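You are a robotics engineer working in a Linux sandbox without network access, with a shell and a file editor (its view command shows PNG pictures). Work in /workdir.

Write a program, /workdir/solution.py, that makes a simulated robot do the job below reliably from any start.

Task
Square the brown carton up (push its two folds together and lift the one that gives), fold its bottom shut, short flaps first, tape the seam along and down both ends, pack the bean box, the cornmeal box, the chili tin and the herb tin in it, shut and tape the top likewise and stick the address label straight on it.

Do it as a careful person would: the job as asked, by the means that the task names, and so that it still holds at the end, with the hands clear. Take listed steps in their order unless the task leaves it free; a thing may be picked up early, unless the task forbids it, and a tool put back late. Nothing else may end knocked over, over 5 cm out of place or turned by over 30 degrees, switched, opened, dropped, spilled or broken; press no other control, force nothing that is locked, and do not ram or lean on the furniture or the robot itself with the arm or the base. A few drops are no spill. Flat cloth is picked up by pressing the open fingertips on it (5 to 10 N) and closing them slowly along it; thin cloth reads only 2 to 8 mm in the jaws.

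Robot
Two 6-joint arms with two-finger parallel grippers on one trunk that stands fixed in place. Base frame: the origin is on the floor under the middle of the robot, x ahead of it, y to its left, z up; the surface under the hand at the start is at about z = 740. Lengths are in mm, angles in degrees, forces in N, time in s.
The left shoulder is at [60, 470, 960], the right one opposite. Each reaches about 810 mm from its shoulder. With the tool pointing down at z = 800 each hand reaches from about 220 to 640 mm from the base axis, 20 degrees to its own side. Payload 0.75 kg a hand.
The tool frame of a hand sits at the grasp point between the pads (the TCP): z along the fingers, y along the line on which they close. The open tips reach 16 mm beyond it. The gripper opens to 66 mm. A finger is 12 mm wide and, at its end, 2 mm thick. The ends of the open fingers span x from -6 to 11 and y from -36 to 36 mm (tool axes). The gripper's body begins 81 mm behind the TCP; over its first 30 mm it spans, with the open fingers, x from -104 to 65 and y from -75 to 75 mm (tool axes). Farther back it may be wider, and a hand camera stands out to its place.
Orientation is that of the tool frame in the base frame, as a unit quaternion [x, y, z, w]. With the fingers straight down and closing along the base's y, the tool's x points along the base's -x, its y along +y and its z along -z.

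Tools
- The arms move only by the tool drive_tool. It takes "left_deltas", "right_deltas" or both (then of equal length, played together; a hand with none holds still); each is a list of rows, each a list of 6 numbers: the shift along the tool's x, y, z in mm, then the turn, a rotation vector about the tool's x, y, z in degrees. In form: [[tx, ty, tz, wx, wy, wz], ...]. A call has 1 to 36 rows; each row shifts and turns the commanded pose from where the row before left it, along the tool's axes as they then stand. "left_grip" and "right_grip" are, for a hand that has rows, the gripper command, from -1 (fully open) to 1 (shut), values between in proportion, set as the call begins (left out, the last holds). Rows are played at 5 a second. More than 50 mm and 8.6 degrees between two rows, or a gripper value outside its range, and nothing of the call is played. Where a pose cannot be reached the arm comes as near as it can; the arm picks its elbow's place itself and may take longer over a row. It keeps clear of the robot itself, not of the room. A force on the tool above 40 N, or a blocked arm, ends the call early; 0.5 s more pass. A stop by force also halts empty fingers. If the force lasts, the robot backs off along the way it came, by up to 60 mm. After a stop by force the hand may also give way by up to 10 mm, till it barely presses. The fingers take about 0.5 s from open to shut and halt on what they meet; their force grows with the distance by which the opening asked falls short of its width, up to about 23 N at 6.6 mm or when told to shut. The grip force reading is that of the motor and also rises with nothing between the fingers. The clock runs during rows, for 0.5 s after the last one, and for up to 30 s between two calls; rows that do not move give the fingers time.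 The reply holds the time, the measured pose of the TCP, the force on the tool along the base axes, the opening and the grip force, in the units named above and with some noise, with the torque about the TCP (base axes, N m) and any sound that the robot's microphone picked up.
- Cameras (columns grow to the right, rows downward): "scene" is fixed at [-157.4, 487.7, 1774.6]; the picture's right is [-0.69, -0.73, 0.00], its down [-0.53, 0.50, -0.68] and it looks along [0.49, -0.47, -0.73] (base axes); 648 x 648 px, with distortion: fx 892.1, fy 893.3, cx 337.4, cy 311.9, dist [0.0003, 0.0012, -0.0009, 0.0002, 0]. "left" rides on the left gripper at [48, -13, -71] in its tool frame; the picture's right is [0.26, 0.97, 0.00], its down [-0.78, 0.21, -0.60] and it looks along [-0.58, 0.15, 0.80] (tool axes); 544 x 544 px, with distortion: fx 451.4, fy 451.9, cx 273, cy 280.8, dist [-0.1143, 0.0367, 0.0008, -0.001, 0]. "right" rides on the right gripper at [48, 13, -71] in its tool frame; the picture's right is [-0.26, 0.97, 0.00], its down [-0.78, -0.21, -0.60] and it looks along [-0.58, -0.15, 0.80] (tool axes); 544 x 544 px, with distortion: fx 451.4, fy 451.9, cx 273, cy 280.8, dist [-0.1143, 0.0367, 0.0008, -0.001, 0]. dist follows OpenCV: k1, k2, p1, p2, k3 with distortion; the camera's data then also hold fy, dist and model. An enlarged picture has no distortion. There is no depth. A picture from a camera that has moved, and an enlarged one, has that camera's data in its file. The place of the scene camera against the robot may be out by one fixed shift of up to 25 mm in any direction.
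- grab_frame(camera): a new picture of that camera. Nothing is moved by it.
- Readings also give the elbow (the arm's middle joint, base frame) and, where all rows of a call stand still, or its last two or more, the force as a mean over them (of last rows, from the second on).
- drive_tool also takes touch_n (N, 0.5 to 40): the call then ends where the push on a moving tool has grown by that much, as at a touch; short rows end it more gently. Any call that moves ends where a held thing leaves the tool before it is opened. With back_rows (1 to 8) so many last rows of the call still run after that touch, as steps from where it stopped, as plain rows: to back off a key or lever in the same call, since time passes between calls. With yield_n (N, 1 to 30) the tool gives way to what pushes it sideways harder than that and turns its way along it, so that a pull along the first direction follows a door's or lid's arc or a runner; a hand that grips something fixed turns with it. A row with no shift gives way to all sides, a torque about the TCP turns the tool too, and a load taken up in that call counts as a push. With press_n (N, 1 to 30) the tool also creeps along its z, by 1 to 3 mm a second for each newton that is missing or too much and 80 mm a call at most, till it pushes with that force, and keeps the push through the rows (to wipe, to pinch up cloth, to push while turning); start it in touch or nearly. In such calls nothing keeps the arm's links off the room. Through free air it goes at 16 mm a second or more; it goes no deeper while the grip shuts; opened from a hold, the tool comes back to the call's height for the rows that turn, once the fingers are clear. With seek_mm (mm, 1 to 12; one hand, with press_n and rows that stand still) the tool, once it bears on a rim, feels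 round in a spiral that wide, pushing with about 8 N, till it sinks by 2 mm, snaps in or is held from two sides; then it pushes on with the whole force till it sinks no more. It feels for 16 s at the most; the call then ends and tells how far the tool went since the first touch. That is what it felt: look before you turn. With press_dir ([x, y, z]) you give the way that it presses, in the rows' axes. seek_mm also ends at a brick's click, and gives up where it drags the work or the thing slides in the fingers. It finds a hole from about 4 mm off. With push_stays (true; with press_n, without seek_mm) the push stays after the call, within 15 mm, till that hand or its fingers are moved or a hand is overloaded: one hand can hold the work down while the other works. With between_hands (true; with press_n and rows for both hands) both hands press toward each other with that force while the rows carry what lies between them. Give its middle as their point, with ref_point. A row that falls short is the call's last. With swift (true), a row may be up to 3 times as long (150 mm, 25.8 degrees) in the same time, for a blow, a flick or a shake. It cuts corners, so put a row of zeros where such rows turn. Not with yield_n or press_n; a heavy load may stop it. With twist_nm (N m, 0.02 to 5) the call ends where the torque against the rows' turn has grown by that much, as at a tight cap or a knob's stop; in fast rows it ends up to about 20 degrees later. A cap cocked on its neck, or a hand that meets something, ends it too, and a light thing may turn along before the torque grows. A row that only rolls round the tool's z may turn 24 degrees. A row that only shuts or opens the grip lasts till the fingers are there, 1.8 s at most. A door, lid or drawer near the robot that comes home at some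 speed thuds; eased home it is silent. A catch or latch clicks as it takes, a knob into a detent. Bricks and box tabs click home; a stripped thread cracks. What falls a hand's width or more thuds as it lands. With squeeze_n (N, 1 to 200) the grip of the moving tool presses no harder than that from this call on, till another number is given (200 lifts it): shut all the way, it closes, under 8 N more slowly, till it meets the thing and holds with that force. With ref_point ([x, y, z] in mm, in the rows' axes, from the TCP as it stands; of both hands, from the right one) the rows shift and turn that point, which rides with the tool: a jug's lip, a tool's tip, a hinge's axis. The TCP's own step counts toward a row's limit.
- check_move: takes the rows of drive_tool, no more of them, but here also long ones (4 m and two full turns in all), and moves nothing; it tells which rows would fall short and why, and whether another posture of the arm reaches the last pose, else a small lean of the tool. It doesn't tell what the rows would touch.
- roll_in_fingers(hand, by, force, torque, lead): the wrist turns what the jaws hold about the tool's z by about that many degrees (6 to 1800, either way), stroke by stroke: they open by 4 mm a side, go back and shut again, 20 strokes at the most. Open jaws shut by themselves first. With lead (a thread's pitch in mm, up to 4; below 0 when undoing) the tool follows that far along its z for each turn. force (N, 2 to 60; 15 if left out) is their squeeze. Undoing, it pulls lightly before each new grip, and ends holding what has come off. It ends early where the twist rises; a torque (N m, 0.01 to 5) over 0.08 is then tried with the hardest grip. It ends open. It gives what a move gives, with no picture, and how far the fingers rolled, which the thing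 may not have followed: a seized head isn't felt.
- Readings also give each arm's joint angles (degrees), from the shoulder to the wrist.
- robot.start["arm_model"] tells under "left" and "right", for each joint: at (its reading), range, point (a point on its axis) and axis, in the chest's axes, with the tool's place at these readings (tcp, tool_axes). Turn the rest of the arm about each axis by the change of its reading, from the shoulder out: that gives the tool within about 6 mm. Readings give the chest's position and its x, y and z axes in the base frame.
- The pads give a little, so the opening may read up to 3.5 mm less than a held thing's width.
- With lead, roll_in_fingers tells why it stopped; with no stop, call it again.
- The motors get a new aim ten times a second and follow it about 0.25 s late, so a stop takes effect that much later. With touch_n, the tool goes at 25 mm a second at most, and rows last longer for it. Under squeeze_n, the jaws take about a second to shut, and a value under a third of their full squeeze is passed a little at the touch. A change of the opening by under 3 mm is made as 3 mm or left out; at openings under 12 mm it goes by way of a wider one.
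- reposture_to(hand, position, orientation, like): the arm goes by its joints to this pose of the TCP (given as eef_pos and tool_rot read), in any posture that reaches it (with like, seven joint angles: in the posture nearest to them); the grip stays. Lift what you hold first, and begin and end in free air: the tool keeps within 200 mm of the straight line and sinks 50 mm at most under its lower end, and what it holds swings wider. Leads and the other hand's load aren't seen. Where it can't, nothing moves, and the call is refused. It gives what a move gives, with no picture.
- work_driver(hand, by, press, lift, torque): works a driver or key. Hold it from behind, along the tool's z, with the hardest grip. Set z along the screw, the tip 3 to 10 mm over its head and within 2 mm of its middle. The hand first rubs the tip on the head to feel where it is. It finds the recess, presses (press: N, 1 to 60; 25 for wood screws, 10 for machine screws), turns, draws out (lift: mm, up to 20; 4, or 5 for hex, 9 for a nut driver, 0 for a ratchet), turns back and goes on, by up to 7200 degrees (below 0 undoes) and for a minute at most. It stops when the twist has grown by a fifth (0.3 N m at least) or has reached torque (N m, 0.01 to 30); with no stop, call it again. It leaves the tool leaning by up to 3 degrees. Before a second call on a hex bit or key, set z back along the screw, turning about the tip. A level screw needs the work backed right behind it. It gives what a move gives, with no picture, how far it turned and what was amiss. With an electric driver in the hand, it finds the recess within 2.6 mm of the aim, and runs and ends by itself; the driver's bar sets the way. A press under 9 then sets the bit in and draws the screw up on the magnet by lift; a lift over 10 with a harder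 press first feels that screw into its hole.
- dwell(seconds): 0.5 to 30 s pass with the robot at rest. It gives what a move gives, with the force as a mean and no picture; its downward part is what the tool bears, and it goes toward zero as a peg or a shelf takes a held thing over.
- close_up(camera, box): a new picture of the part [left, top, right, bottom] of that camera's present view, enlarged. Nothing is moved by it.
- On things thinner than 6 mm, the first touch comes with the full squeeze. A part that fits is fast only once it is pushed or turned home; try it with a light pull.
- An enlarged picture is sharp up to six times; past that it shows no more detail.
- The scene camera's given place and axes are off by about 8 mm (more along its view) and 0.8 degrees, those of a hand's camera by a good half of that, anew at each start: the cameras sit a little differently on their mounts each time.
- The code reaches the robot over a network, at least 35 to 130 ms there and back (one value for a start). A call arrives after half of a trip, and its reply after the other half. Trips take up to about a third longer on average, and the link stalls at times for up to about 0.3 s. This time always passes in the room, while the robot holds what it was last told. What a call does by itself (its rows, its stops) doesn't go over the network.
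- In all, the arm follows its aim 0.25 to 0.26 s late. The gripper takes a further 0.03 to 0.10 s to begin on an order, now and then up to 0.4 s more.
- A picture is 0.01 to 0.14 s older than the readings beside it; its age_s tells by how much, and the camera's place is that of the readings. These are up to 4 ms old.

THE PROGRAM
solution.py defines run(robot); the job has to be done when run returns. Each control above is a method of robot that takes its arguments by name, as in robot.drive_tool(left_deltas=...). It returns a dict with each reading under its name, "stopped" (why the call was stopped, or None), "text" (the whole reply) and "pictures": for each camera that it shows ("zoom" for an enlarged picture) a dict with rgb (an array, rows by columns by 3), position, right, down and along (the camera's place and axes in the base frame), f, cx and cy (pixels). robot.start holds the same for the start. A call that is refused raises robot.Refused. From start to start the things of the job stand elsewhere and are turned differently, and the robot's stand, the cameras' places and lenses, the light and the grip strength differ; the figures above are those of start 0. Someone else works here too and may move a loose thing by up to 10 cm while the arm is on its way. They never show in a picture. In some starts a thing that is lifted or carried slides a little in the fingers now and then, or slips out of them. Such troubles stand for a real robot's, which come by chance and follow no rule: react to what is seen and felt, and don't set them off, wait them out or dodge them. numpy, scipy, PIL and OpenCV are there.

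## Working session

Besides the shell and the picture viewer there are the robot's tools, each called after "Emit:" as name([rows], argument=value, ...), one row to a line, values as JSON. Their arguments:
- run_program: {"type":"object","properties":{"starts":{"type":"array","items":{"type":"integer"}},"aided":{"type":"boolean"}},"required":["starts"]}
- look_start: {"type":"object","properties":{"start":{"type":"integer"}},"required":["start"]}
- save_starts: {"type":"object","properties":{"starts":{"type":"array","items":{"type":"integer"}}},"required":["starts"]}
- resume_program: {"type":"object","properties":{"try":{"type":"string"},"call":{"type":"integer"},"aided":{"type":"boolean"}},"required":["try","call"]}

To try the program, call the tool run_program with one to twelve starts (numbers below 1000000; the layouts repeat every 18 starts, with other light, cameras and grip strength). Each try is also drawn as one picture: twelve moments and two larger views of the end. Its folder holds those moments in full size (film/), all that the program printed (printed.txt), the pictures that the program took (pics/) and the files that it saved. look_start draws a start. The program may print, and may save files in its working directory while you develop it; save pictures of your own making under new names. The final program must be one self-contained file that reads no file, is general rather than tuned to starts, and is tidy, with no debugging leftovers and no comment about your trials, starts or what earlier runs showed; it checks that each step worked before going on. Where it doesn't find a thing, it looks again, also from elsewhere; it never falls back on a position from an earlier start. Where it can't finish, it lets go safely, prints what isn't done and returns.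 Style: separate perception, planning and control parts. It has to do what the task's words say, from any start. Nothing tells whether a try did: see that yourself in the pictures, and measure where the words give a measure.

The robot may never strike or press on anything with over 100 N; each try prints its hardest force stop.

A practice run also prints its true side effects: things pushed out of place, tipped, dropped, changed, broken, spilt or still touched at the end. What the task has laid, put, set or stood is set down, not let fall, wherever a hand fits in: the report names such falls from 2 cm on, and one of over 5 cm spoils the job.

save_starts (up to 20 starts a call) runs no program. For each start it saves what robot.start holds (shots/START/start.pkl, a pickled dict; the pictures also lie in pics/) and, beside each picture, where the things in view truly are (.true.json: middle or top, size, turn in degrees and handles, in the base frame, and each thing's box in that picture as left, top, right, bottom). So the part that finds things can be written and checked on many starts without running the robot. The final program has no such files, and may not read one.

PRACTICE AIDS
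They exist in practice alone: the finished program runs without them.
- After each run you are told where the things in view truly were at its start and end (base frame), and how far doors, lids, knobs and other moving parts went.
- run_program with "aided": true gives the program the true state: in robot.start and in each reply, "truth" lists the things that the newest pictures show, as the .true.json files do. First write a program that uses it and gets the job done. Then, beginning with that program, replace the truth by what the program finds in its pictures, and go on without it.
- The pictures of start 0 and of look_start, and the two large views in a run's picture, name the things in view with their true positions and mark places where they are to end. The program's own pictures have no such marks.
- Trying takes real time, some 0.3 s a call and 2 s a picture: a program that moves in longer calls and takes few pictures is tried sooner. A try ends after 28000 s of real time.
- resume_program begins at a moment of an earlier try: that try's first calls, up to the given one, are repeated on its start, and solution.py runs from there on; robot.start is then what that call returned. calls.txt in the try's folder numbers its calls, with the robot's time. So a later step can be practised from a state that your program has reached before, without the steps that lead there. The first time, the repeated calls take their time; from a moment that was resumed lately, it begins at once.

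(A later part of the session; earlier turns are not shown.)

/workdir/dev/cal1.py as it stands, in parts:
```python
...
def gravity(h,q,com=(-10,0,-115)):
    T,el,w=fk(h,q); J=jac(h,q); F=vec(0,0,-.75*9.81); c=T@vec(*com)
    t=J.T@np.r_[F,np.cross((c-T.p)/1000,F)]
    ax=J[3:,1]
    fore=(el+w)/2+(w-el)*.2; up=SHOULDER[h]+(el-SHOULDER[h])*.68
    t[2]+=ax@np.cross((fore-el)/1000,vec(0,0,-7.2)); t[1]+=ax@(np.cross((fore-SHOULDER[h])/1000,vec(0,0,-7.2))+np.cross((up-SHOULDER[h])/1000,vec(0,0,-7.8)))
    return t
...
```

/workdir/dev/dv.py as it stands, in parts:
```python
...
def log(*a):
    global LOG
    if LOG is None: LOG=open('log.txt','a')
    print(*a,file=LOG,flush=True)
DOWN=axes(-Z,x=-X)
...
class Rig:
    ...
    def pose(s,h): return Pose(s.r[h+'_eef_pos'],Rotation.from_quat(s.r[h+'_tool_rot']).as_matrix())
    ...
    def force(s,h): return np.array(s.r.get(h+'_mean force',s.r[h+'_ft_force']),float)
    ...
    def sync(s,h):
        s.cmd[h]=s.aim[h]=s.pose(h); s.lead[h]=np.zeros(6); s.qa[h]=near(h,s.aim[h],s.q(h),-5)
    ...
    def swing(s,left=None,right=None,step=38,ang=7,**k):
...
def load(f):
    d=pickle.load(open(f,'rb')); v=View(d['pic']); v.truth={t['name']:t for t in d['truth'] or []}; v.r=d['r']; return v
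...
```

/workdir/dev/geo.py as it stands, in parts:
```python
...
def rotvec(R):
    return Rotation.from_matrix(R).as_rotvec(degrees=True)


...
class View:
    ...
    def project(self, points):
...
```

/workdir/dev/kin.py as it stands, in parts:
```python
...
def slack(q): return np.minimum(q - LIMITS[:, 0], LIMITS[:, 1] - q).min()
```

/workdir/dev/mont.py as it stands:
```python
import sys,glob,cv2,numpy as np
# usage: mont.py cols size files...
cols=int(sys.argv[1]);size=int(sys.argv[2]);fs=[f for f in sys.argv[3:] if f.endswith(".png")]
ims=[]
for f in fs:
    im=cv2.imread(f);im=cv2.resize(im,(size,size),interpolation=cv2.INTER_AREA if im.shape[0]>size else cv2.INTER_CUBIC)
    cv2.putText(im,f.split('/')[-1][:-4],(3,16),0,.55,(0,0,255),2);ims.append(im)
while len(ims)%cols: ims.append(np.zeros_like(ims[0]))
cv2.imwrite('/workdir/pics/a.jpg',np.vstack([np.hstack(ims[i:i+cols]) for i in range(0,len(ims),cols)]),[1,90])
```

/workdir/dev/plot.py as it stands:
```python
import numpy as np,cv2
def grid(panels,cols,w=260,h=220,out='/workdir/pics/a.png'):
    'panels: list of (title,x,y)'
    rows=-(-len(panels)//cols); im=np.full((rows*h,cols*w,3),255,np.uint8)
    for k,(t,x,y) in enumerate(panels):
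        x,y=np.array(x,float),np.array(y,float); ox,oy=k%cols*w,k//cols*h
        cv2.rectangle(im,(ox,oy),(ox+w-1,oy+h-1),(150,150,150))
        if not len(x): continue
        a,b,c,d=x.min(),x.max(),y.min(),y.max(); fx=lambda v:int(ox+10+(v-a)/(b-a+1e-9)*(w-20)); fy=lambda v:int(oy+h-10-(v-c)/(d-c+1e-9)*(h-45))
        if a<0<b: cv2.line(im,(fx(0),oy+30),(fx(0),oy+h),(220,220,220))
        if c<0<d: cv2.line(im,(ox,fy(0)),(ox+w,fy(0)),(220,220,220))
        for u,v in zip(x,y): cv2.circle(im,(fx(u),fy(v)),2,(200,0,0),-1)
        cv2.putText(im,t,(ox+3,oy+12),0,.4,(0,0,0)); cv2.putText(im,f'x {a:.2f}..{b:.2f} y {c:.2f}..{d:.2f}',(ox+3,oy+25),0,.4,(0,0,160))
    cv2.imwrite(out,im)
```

View /workdir/pics/a.jpg

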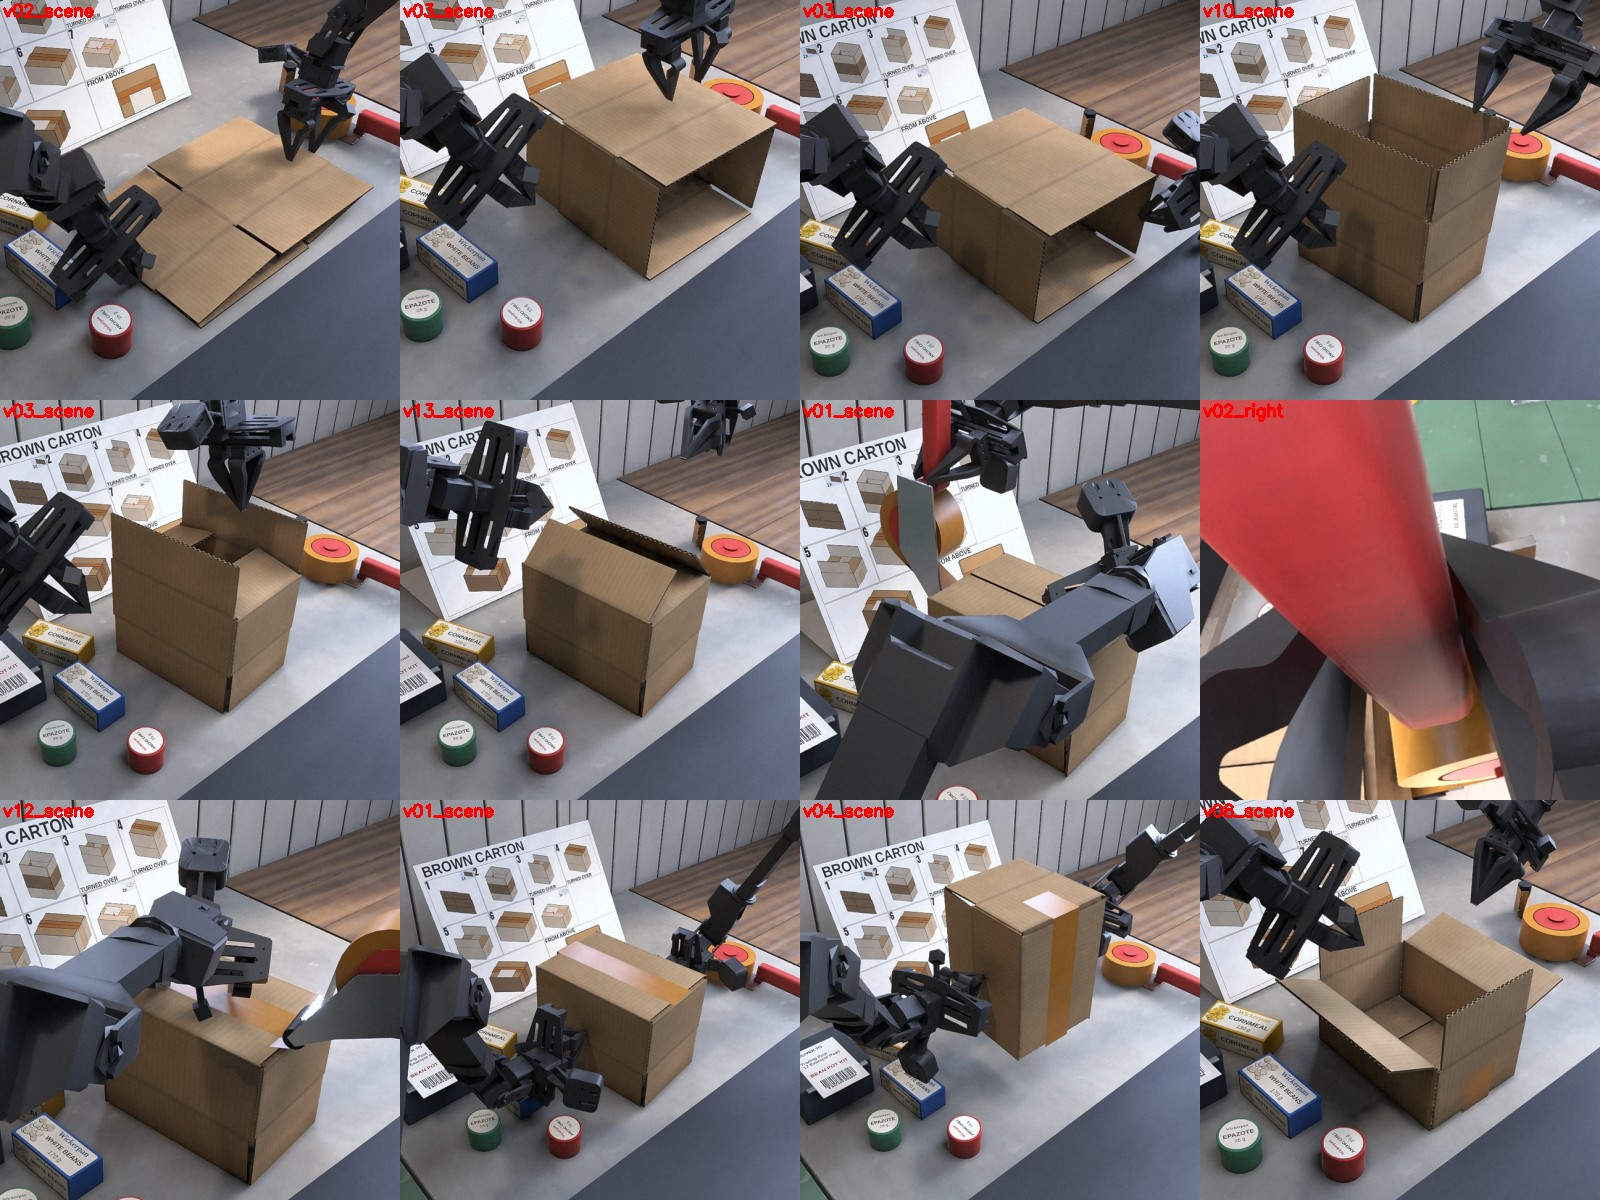

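```bash
cd /workdir && cat > dev/exp.py <<'E'
from steps import *
PTS=np.array([[x,y,z] for x,y,z in[(0,0,16),(0,36,16),(0,-36,16),(0,75,-81),(0,-75,-81),(62,0,-75),(-104,0,-100),(-104,0,-135),(0,0,-200)]],float)
def safe(h,q):
    T,el,w=fk(h,q); P=T@PTS; s=1 if h=='left' else -1
    return P[:,2].min()>870 and P[:,0].max()<590 and P[:,0].min()>200 and (s*P[:,1]).min()>10 and slack(q)>6
def run(robot):
    g=Rig(robot); g.quiet=True; rng=np.random.default_rng(1); D=[]
    log([(g.pose(h).p,rotvec(g.pose(h).R@DOWN.T)) for h in HANDS])
    def rep(h,q):
        T=fk(h,q)[0]
        g.r=r=robot.reposture_to(hand=h,position=[*map(float,T.p)],orientation=[*map(float,Rotation.from_matrix(T.R).as_quat())],like=[*map(float,np.insert(q,2,0))])
        log(h,'rep',g.q(h)-q,g.pose(h).p-T.p,r['time'],r['text'][:200] if not D else '')
        g.sync(h); g.cmd[h]=g.aim[h]=T; g.qa[h]=q
    for h in HANDS: rep(h,vec(30,10,90,10,70,20))
    n=0
    while n<40:
        Q={}
        for h in HANDS:
            while True:
                q=vec(rng.uniform(-20,70),rng.uniform(-30,50),rng.uniform(50,150),rng.uniform(-120,120),rng.uniform(15,110),rng.uniform(-150,150))
                if all(safe(h,g.qa[h]+(q-g.qa[h])*t) for t in np.linspace(0,1,15)[1:]): break
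            Q[h]=q
        q0=dict(g.qa); ok=g.swing(**Q); n+=1
        for h in HANDS: D.append((h,q0[h],g.qa[h]+g.lead[h],g.q(h),g.pose(h),g.force(h),g.r[h+'_moment']))
        if n in(20,):
            for h in HANDS: rep(h,g.qa[h]); rep(h,g.qa[h]+1)
    pickle.dump(D,open('D.pkl','wb')); log(g.r['time'],g.r.keys())
E
cat > dev/sag2.py <<'E'
from cal1 import *
np.set_printoptions(precision=2)
for run in sys.argv[1:]:
  D=pickle.load(open(run+'/D.pkl','rb'))
  for h in HANDS:
    S=[d for d in D if d[0]==h]; qc=np.array([d[2] for d in S]); qm=np.array([d[3] for d in S]); sg=np.sign(qc-np.array([d[1] for d in S])); G=np.array([gravity(h,q) for q in qm]); G[:,0]=0
    o=[]
    for j in range(6):
        A=np.c_[G[:,j],-sg[:,j],np.ones(len(S)),-sg[:,j]*abs(G[:,j])]; x=np.linalg.lstsq(A,(qm-qc)[:,j],rcond=None)[0]; o.append(np.r_[x,np.std(A@x-(qm-qc)[:,j])])
    o=np.array(o).T; print(run[-12:],h[0],'g',o[0],'fr',o[1],'c',o[2],'fg',o[3],'sd',o[4])
E
```

```text
(no output)
```

Emit:
run_program(starts=[11,4,23])

```text
start 11: the program crashed; ended at 177 s after 37 calls; force stops 0; side effects: none; picture: runs/067_start11/film.png
truly, at the start (base frame, mm): brown carton middle [372.0, -107.0, 742.0], turned -90.0 degrees; bean box middle [430.0, 91.0, 760.0], turned -176.0 degrees; brown carton inside top [327.0, -107.0, 818.0], turned -90.0 degrees; cornmeal box middle [554.0, 62.0, 760.0], turned -156.0 degrees; chili tin middle [297.0, 93.0, 760.0], turned 0.0 degrees; herb tin middle [383.0, 175.0, 760.0], turned -113.0 degrees; address label middle [502.0, 193.0, 815.0], turned -90.0 degrees; label feeder middle [528.0, 193.0, 777.0], turned -90.0 degrees; brown carton left bottom flap middle [287.0, -72.0, 748.0], turned to 0.0 degrees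 (shut 90.0, open 0.0); brown carton left wall middle [372.0, -72.0, 748.0], turned to 2.0 degrees (shut 90.0, open 0.0); brown carton front bottom flap middle [283.0, -107.0, 742.0], turned to 0.0 degrees (shut 90.0, open 0.0); brown carton back wall middle [372.0, -257.0, 751.0], turned to 178.0 degrees (shut 90.0, open 0.0); brown carton back bottom flap middle [283.0, -257.0, 751.0], turned to 0.0 degrees (shut 90.0, open 0.0); brown carton left top flap middle [457.0, -72.0, 748.0], turned to 0.0 degrees (shut 90.0, open 0.0); brown carton front top flap middle [461.0, -107.0, 742.0], turned to 0.0 degrees (shut 90.0, open 0.0); wooden tray middle [347.0, 440.0, 752.0], turned -90.0 degrees
truly, at the end (base frame, mm): brown carton middle [372.0, -107.0, 742.0], turned -90.0 degrees; bean box middle [430.0, 91.0, 760.0], turned -176.0 degrees; brown carton inside top [327.0, -107.0, 818.0], turned -90.0 degrees; cornmeal box middle [554.0, 62.0, 760.0], turned -156.0 degrees; chili tin middle [297.0, 93.0, 760.0], turned 0.0 degrees; herb tin middle [383.0, 175.0, 760.0], turned -113.0 degrees; address label middle [502.0, 193.0, 815.0], turned -90.0 degrees; red tape gun middle [391.0, -495.0, 769.0], turned 5.0 degrees
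truly, parts that move: brown carton left bottom flap turns from 90 (shut) to 0 (open) degrees: 0 at the start, 0 to 0 on the way, 0 at the end; brown carton left wall turns from 90 (shut) to 0 (open) degrees: 2 at the start, 2 to 2 on the way, 2 at the end; brown carton front bottom flap turns from 90 (shut) to 0 (open) degrees: 0 at the start, 0 to 0 on the way, 0 at the end; brown carton back wall turns from 90 (shut) to 0 (open) degrees: 178 at the start, 178 to 178 on the way, 178 at the end; brown carton back bottom flap turns from 90 (shut) to 0 (open) degrees: 0 at the start, 0 to 0 on the way, 0 at the end; brown carton left top flap turns from 90 (shut) to 0 (open) degrees: 0 at the start, 0 to 0 on the way, 0 at the end; brown carton front top flap turns from 90 (shut) to 0 (open) degrees: 0 at the start, 0 to 0 on the way, 0 at the end; brown carton back top flap turns from 90 (shut) to 0 (open) degrees: 0 at the start, 0 to 0 on the way, 0 at the end
Traceback (most recent call last):
  File "solution.py", line 6, in run
    exp.run(robot)
    ~~~~~~~^^^^^^^
  File "/workdir/dev/exp.py", line 23, in run
    q0=dict(g.qa); ok=g.swing(**Q); n+=1
                      ~~~~~~~^^^^^
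  File "/workdir/dev/dv.py", line 105, in swing
    return s.play(P,**k)
           ~~~~~~^^^^^^^
  File "/workdir/dev/dv.py", line 73, in play
    s.r=r=s.robot.drive_tool(**a); s.note(r)
          ~~~~~~~~~~~~~~~~~~^^^^^
Refused: row 1 steps farther than a row can; nothing moved

start 4: the program crashed; ended at 178 s after 37 calls; force stops 0; side effects: none; picture: runs/067_start4/film.png
truly, at the start (base frame, mm): bean box middle [255.0, -3.0, 760.0], turned -8.0 degrees; brown carton inside top [307.0, -214.0, 818.0], turned -90.0 degrees; cornmeal box middle [392.0, -54.0, 760.0], turned 1.0 degrees; chili tin middle [574.0, -107.0, 760.0], turned -88.0 degrees; herb tin middle [253.0, 78.0, 760.0], turned 3.0 degrees; address label middle [557.0, 100.0, 815.0], turned -95.0 degrees; brown carton left wall middle [352.0, -179.0, 748.0], turned to 2.0 degrees (shut 90.0, open 0.0); brown carton left top flap middle [437.0, -180.0, 748.0], turned to 0.0 degrees (shut 90.0, open 0.0); brown carton left bottom flap middle [267.0, -179.0, 748.0], turned to 0.0 degrees (shut 90.0, open 0.0); brown carton front top flap middle [441.0, -215.0, 742.0], turned to 0.0 degrees (shut 90.0, open 0.0); brown carton front bottom flap middle [263.0, -214.0, 742.0], turned to 0.0 degrees (shut 90.0, open 0.0); brown carton back wall middle [352.0, -364.0, 751.0], turned to 178.0 degrees (shut 90.0, open 0.0); label feeder middle [583.0, 98.0, 777.0], turned -95.0 degrees; brown carton back top flap middle [440.0, -365.0, 751.0], turned to 0.0 degrees (shut 90.0, open 0.0); brown carton back bottom flap middle [263.0, -364.0, 751.0], turned to 0.0 degrees (shut 90.0, open 0.0); wooden tray middle [347.0, 340.0, 752.0], turned -90.0 degrees
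truly, at the end (base frame, mm): bean box middle [255.0, -3.0, 760.0], turned -8.0 degrees; brown carton inside top [307.0, -214.0, 818.0], turned -90.0 degrees; cornmeal box middle [392.0, -54.0, 760.0], turned 1.0 degrees; chili tin middle [574.0, -107.0, 760.0], turned -88.0 degrees; herb tin middle [253.0, 78.0, 760.0], turned 3.0 degrees; address label middle [557.0, 100.0, 815.0], turned -95.0 degrees; red tape gun middle [435.0, -553.0, 769.0], turned 22.0 degrees; brown carton back top flap middle [440.0, -365.0, 751.0], turned to 0.0 degrees (shut 90.0, open 0.0); brown carton right top flap middle [436.0, -400.0, 744.0], turned to -0.0 degrees (shut 90.0, open 0.0); brown carton back wall middle [352.0, -364.0, 751.0], turned to 178.0 degrees (shut 90.0, open 0.0); brown carton right wall middle [351.0, -400.0, 744.0], turned to 2.0 degrees (shut 90.0, open 0.0); brown carton right bottom flap middle [266.0, -399.0, 744.0], turned to -0.0 degrees (shut 90.0, open 0.0); brown carton back bottom flap middle [263.0, -364.0, 751.0], turned to 0.0 degrees (shut 90.0, open 0.0)
truly, parts that move: brown carton left wall turns from 90 (shut) to 0 (open) degrees: 2 at the start, 2 to 2 on the way, 2 at the end; brown carton left top flap turns from 90 (shut) to 0 (open) degrees: 0 at the start, 0 to 0 on the way, 0 at the end; brown carton left bottom flap turns from 90 (shut) to 0 (open) degrees: 0 at the start, 0 to 0 on the way, 0 at the end; brown carton front top flap turns from 90 (shut) to 0 (open) degrees: 0 at the start, 0 to 0 on the way, 0 at the end; brown carton front bottom flap turns from 90 (shut) to 0 (open) degrees: 0 at the start, 0 to 0 on the way, 0 at the end; brown carton back wall turns from 90 (shut) to 0 (open) degrees: 178 at the start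, 178 to 178 on the way, 178 at the end; brown carton back top flap turns from 90 (shut) to 0 (open) degrees: 0 at the start, 0 to 0 on the way, 0 at the end; brown carton back bottom flap turns from 90 (shut) to 0 (open) degrees: 0 at the start, 0 to 0 on the way, 0 at the end
Traceback (most recent call last):
  File "solution.py", line 6, in run
    exp.run(robot)
    ~~~~~~~^^^^^^^
  File "/workdir/dev/exp.py", line 23, in run
    q0=dict(g.qa); ok=g.swing(**Q); n+=1
                      ~~~~~~~^^^^^
  File "/workdir/dev/dv.py", line 105, in swing
    return s.play(P,**k)
           ~~~~~~^^^^^^^
  File "/workdir/dev/dv.py", line 73, in play
    s.r=r=s.robot.drive_tool(**a); s.note(r)
          ~~~~~~~~~~~~~~~~~~^^^^^
Refused: row 1 steps farther than a row can; nothing moved

start 23: the program crashed; ended at 177 s after 37 calls; force stops 0; side effects: none; picture: runs/067_start23/film.png
truly, at the start (base frame, mm): brown carton middle [422.0, -258.0, 742.0], turned -90.0 degrees; bean box middle [341.0, -88.0, 760.0], turned 34.0 degrees; brown carton inside top [377.0, -258.0, 818.0], turned -90.0 degrees; cornmeal box middle [589.0, -109.0, 760.0], turned -98.0 degrees; chili tin middle [325.0, 66.0, 760.0], turned -14.0 degrees; herb tin middle [412.0, 49.0, 760.0], turned -84.0 degrees; address label middle [552.0, 43.0, 815.0], turned -90.0 degrees; brown carton back wall middle [422.0, -407.0, 751.0], turned to 178.0 degrees (shut 90.0, open 0.0); brown carton back top flap middle [511.0, -407.0, 751.0], turned to 0.0 degrees (shut 90.0, open 0.0); brown carton right wall middle [422.0, -443.0, 744.0], turned to 2.0 degrees (shut 90.0, open 0.0); brown carton right top flap middle [507.0, -443.0, 744.0], turned to -0.0 degrees (shut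 90.0, open 0.0); brown carton back bottom flap middle [333.0, -407.0, 751.0], turned to 0.0 degrees (shut 90.0, open 0.0); brown carton front top flap middle [511.0, -258.0, 742.0], turned to 0.0 degrees (shut 90.0, open 0.0); brown carton left wall middle [422.0, -222.0, 748.0], turned to 2.0 degrees (shut 90.0, open 0.0); brown carton left top flap middle [507.0, -222.0, 748.0], turned to 0.0 degrees (shut 90.0, open 0.0); label feeder middle [578.0, 42.0, 777.0], turned -90.0 degrees
truly, at the end (base frame, mm): brown carton middle [422.0, -258.0, 742.0], turned -90.0 degrees; bean box middle [341.0, -88.0, 760.0], turned 34.0 degrees; brown carton inside top [377.0, -258.0, 818.0], turned -90.0 degrees; cornmeal box middle [589.0, -109.0, 760.0], turned -98.0 degrees; chili tin middle [325.0, 66.0, 760.0], turned -14.0 degrees; herb tin middle [412.0, 49.0, 760.0], turned -84.0 degrees; address label middle [552.0, 43.0, 815.0], turned -90.0 degrees; brown carton back wall middle [422.0, -407.0, 751.0], turned to 178.0 degrees (shut 90.0, open 0.0); brown carton right wall middle [422.0, -443.0, 744.0], turned to 2.0 degrees (shut 90.0, open 0.0); brown carton back top flap middle [511.0, -407.0, 751.0], turned to 0.0 degrees (shut 90.0, open 0.0); brown carton right top flap middle [507.0, -443.0, 744.0], turned to -0.0 degrees (shut 90.0, open 0.0); brown carton back bottom flap middle [333.0, -407.0, 751.0], turned to 0.0 degrees (shut 90.0, open 0.0); brown carton right bottom flap middle [337.0, -443.0, 744.0], turned to -0.0 degrees (shut 90.0, open 0.0); red tape gun middle [441.0, -645.0, 769.0], turned 5.0 degrees
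truly, parts that move: brown carton back wall turns from 90 (shut) to 0 (open) degrees: 178 at the start, 178 to 178 on the way, 178 at the end; brown carton back top flap turns from 90 (shut) to 0 (open) degrees: 0 at the start, 0 to 0 on the way, 0 at the end; brown carton right wall turns from 90 (shut) to 0 (open) degrees: 2 at the start, 2 to 2 on the way, 2 at the end; brown carton right top flap turns from 90 (shut) to 0 (open) degrees: -0 at the start, -0 to -0 on the way, -0 at the end; brown carton back bottom flap turns from 90 (shut) to 0 (open) degrees: 0 at the start, 0 to 0 on the way, 0 at the end; brown carton front top flap turns from 90 (shut) to 0 (open) degrees: 0 at the start, 0 to 0 on the way, 0 at the end; brown carton left wall turns from 90 (shut) to 0 (open) degrees: 2 at the start, 2 to 2 on the way, 2 at the end; brown carton left top flap turns from 90 (shut) to 0 (open) degrees: 0 at the start, 0 to 0 on the way, 0 at the end
Traceback (most recent call last):
  File "solution.py", line 6, in run
    exp.run(robot)
    ~~~~~~~^^^^^^^
  File "/workdir/dev/exp.py", line 23, in run
    q0=dict(g.qa); ok=g.swing(**Q); n+=1
                      ~~~~~~~^^^^^
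  File "/workdir/dev/dv.py", line 105, in swing
    return s.play(P,**k)
           ~~~~~~^^^^^^^
  File "/workdir/dev/dv.py", line 73, in play
    s.r=r=s.robot.drive_tool(**a); s.note(r)
          ~~~~~~~~~~~~~~~~~~^^^^^
Refused: row 1 steps farther than a row can; nothing moved
```

```bash
cd /workdir && N=12 W=700 ./last; ./py dev/sag2.py $(ls -d runs/* | tail -3)
```

```text
/workdir/runs/067_start4
right rep [ 0.2  0.6 -0.4 -0.3  0.7  0.3] [-1.6  0.3 -2.9] 2.6 time: 2.6
left_eef_pos: [425.6, 220.2, 985.4]
left_tool_rot: [0.063, 0.992, -0.104, 0.029]
left_ft_force: [4.2, -2.9, 0.5]
left_moment: [0.03, 0.03, 0.01]
left_opening: 66.0
left_grip_force: 0.1
left_
left rep [ 0.2  1.2  0.4 -0.1 -0.  -0. ] [ -0.1  -2.  -11.5] 140.3 
left rep [-0.3  0.5 -0.1 -0.4 -0.  -0.3] [ 0.3  3.  -3.3] 141.2 
right rep [-0.1  0.4  0.7 -0.7 -0.2  0.1] [ 0.9  0.4 -8.4] 142.0 
right rep [-0.3  0.3 -0.2 -0.8 -0.2  0. ] [ 1.7 -0.2 -3.5] 142.8 
           ~~~~~~~~~~~~^^
Refused: row 1 steps farther than a row can; nothing movedTraceback (most recent call last):
  File "/workdir/dev/sag2.py", line 4, in <module>
    D=pickle.load(open(run+'/D.pkl','rb'))
                  ~~~~^^^^^^^^^^^^^^^^^^^
FileNotFoundError: [Errno 2] No such file or directory: 'runs/067_start11/D.pkl'
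```

```bash
cd /workdir
cat > /tmp/a.py <<'E'
from dv import *
import glob
out=[]
for f in sorted(glob.glob('runs/066_start11/v*_left.pkl')):
    v=load(f); c=vec(502,193,815); u=v.project(c); d=c-v.pose.p
    if 70<u[0]<474 and 70<u[1]<474: out.append((d[2]/np.linalg.norm(d),f[:-4]+'.png'))
out.sort(); print(' '.join(f for _,f in out[-4:]+out[:2]))
E
./py dev/mont.py 3 544 $(./py /tmp/a.py); cat shots/0/pics/000_scene.true.json | tr -d '\n ' | cut -c1-2500
```

```text
{"time_s":0.0,"things":[{"name":"browncarton","centre":[422.0,-158.0,742.0],"size":[220.0,101.0,4.0],"yaw":-90.0,"tilt":0,"foot_top_z":[740.0,743.0],"box":[316,365,440,427]},{"name":"beanbox","centre":[332.0,28.0,760.0],"size":[105.0,50.0,40.0],"yaw":0.0,"tilt":0,"foot_top_z":[740.0,780.0],"box":[304,425,386,511]},{"name":"browncartoninside","top":[377.0,-158.0,818.0],"size":[208.0,138.0],"yaw":-90.0},{"name":"cornmealbox","centre":[467.0,28.0,760.0],"size":[105.0,50.0,40.0],"yaw":0.0,"tilt":0,"foot_top_z":[740.0,780.0],"box":[250,368,317,447]},{"name":"chilitin","centre":[307.0,113.0,760.0],"size":[50.0,50.0,40.0],"yaw":-90.0,"tilt":0,"foot_top_z":[740.0,780.0],"box":[288,493,329,544]},{"name":"herbtin","centre":[442.0,145.0,760.0],"size":[50.0,50.0,40.0],"yaw":95.0,"tilt":0,"foot_top_z":[740.0,780.0]},{"name":"addresslabel","centre":[552.0,143.0,815.0],"size":[76.0,114.0,0.0],"yaw":-90.0,"tilt":0,"foot_top_z":[814.0,816.0],"box":[123,353,197,434]},{"name":"browncartonleftbottomflap","centre":[337.0,-122.0,748.0],"handles":[[307.0,-146.0,749.0]],"moves":"turns","axis":[0.0,-1.0,0.03],"pivot":[375.0,-122.0,748.0],"now":0.0,"shut_open":[90.0,0.0],"box":[364,365,474,455]},{"name":"browncartonfrontbottomflap","centre":[333.0,-158.0,742.0],"handles":[[303.0,-122.0,742.0]],"moves":"turns","axis":[0.0,1.0,0.0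],"pivot":[371.0,-158.0,742.0],"now":0.0,"shut_open":[90.0,0.0],"box":[367,365,506,458]},{"name":"browncartonleftwall","centre":[422.0,-122.0,748.0],"moves":"turns","axis":[-1.0,0.0,0.0],"pivot":[422.0,-197.0,749.0],"now":2.0,"shut_open":[90.0,0.0],"box":[317,329,436,423]},{"name":"browncartonlefttopflap","centre":[507.0,-122.0,748.0],"handles":[[537.0,-122.0,748.0]],"moves":"turns","axis":[0.0,1.0,-0.03],"pivot":[469.0,-122.0,748.0],"now":0.0,"shut_open":[90.0,0.0],"box":[286,303,389,382]},{"name":"browncartonbackbottomflap","centre":[333.0,-307.0,751.0],"handles":[[303.0,-343.0,751.0]],"moves":"turns","axis":[0.0,-1.0,0.0],"pivot":[371.0,-307.0,751.0],"now":0.0,"shut_open":[90.0,0.0],"box":[439,292,570,395]},{"name":"browncartonfronttopflap","centre":[511.0,-158.0,742.0],"handles":[[541.0,-158.0,742.0]],"moves":"turns","axis":[0.0,-1.0,0.0],"pivot":[473.0,-158.0,742.0],"now":0.0,"shut_open":[90.0,0.0],"box":[284,302,389,382]},{"name":"browncartonbackwall","centre":[422.0,-307.0,751.0],"moves":"turns","axis":[-1.0,0.0,0.0],"pivot":[422.0,-417.0,749.0],"now":178.0,"shut_open":[90.0,0.0],"box":[388,258,533,365]},{"name":"browncartonbacktopflap","centre":[511.
```

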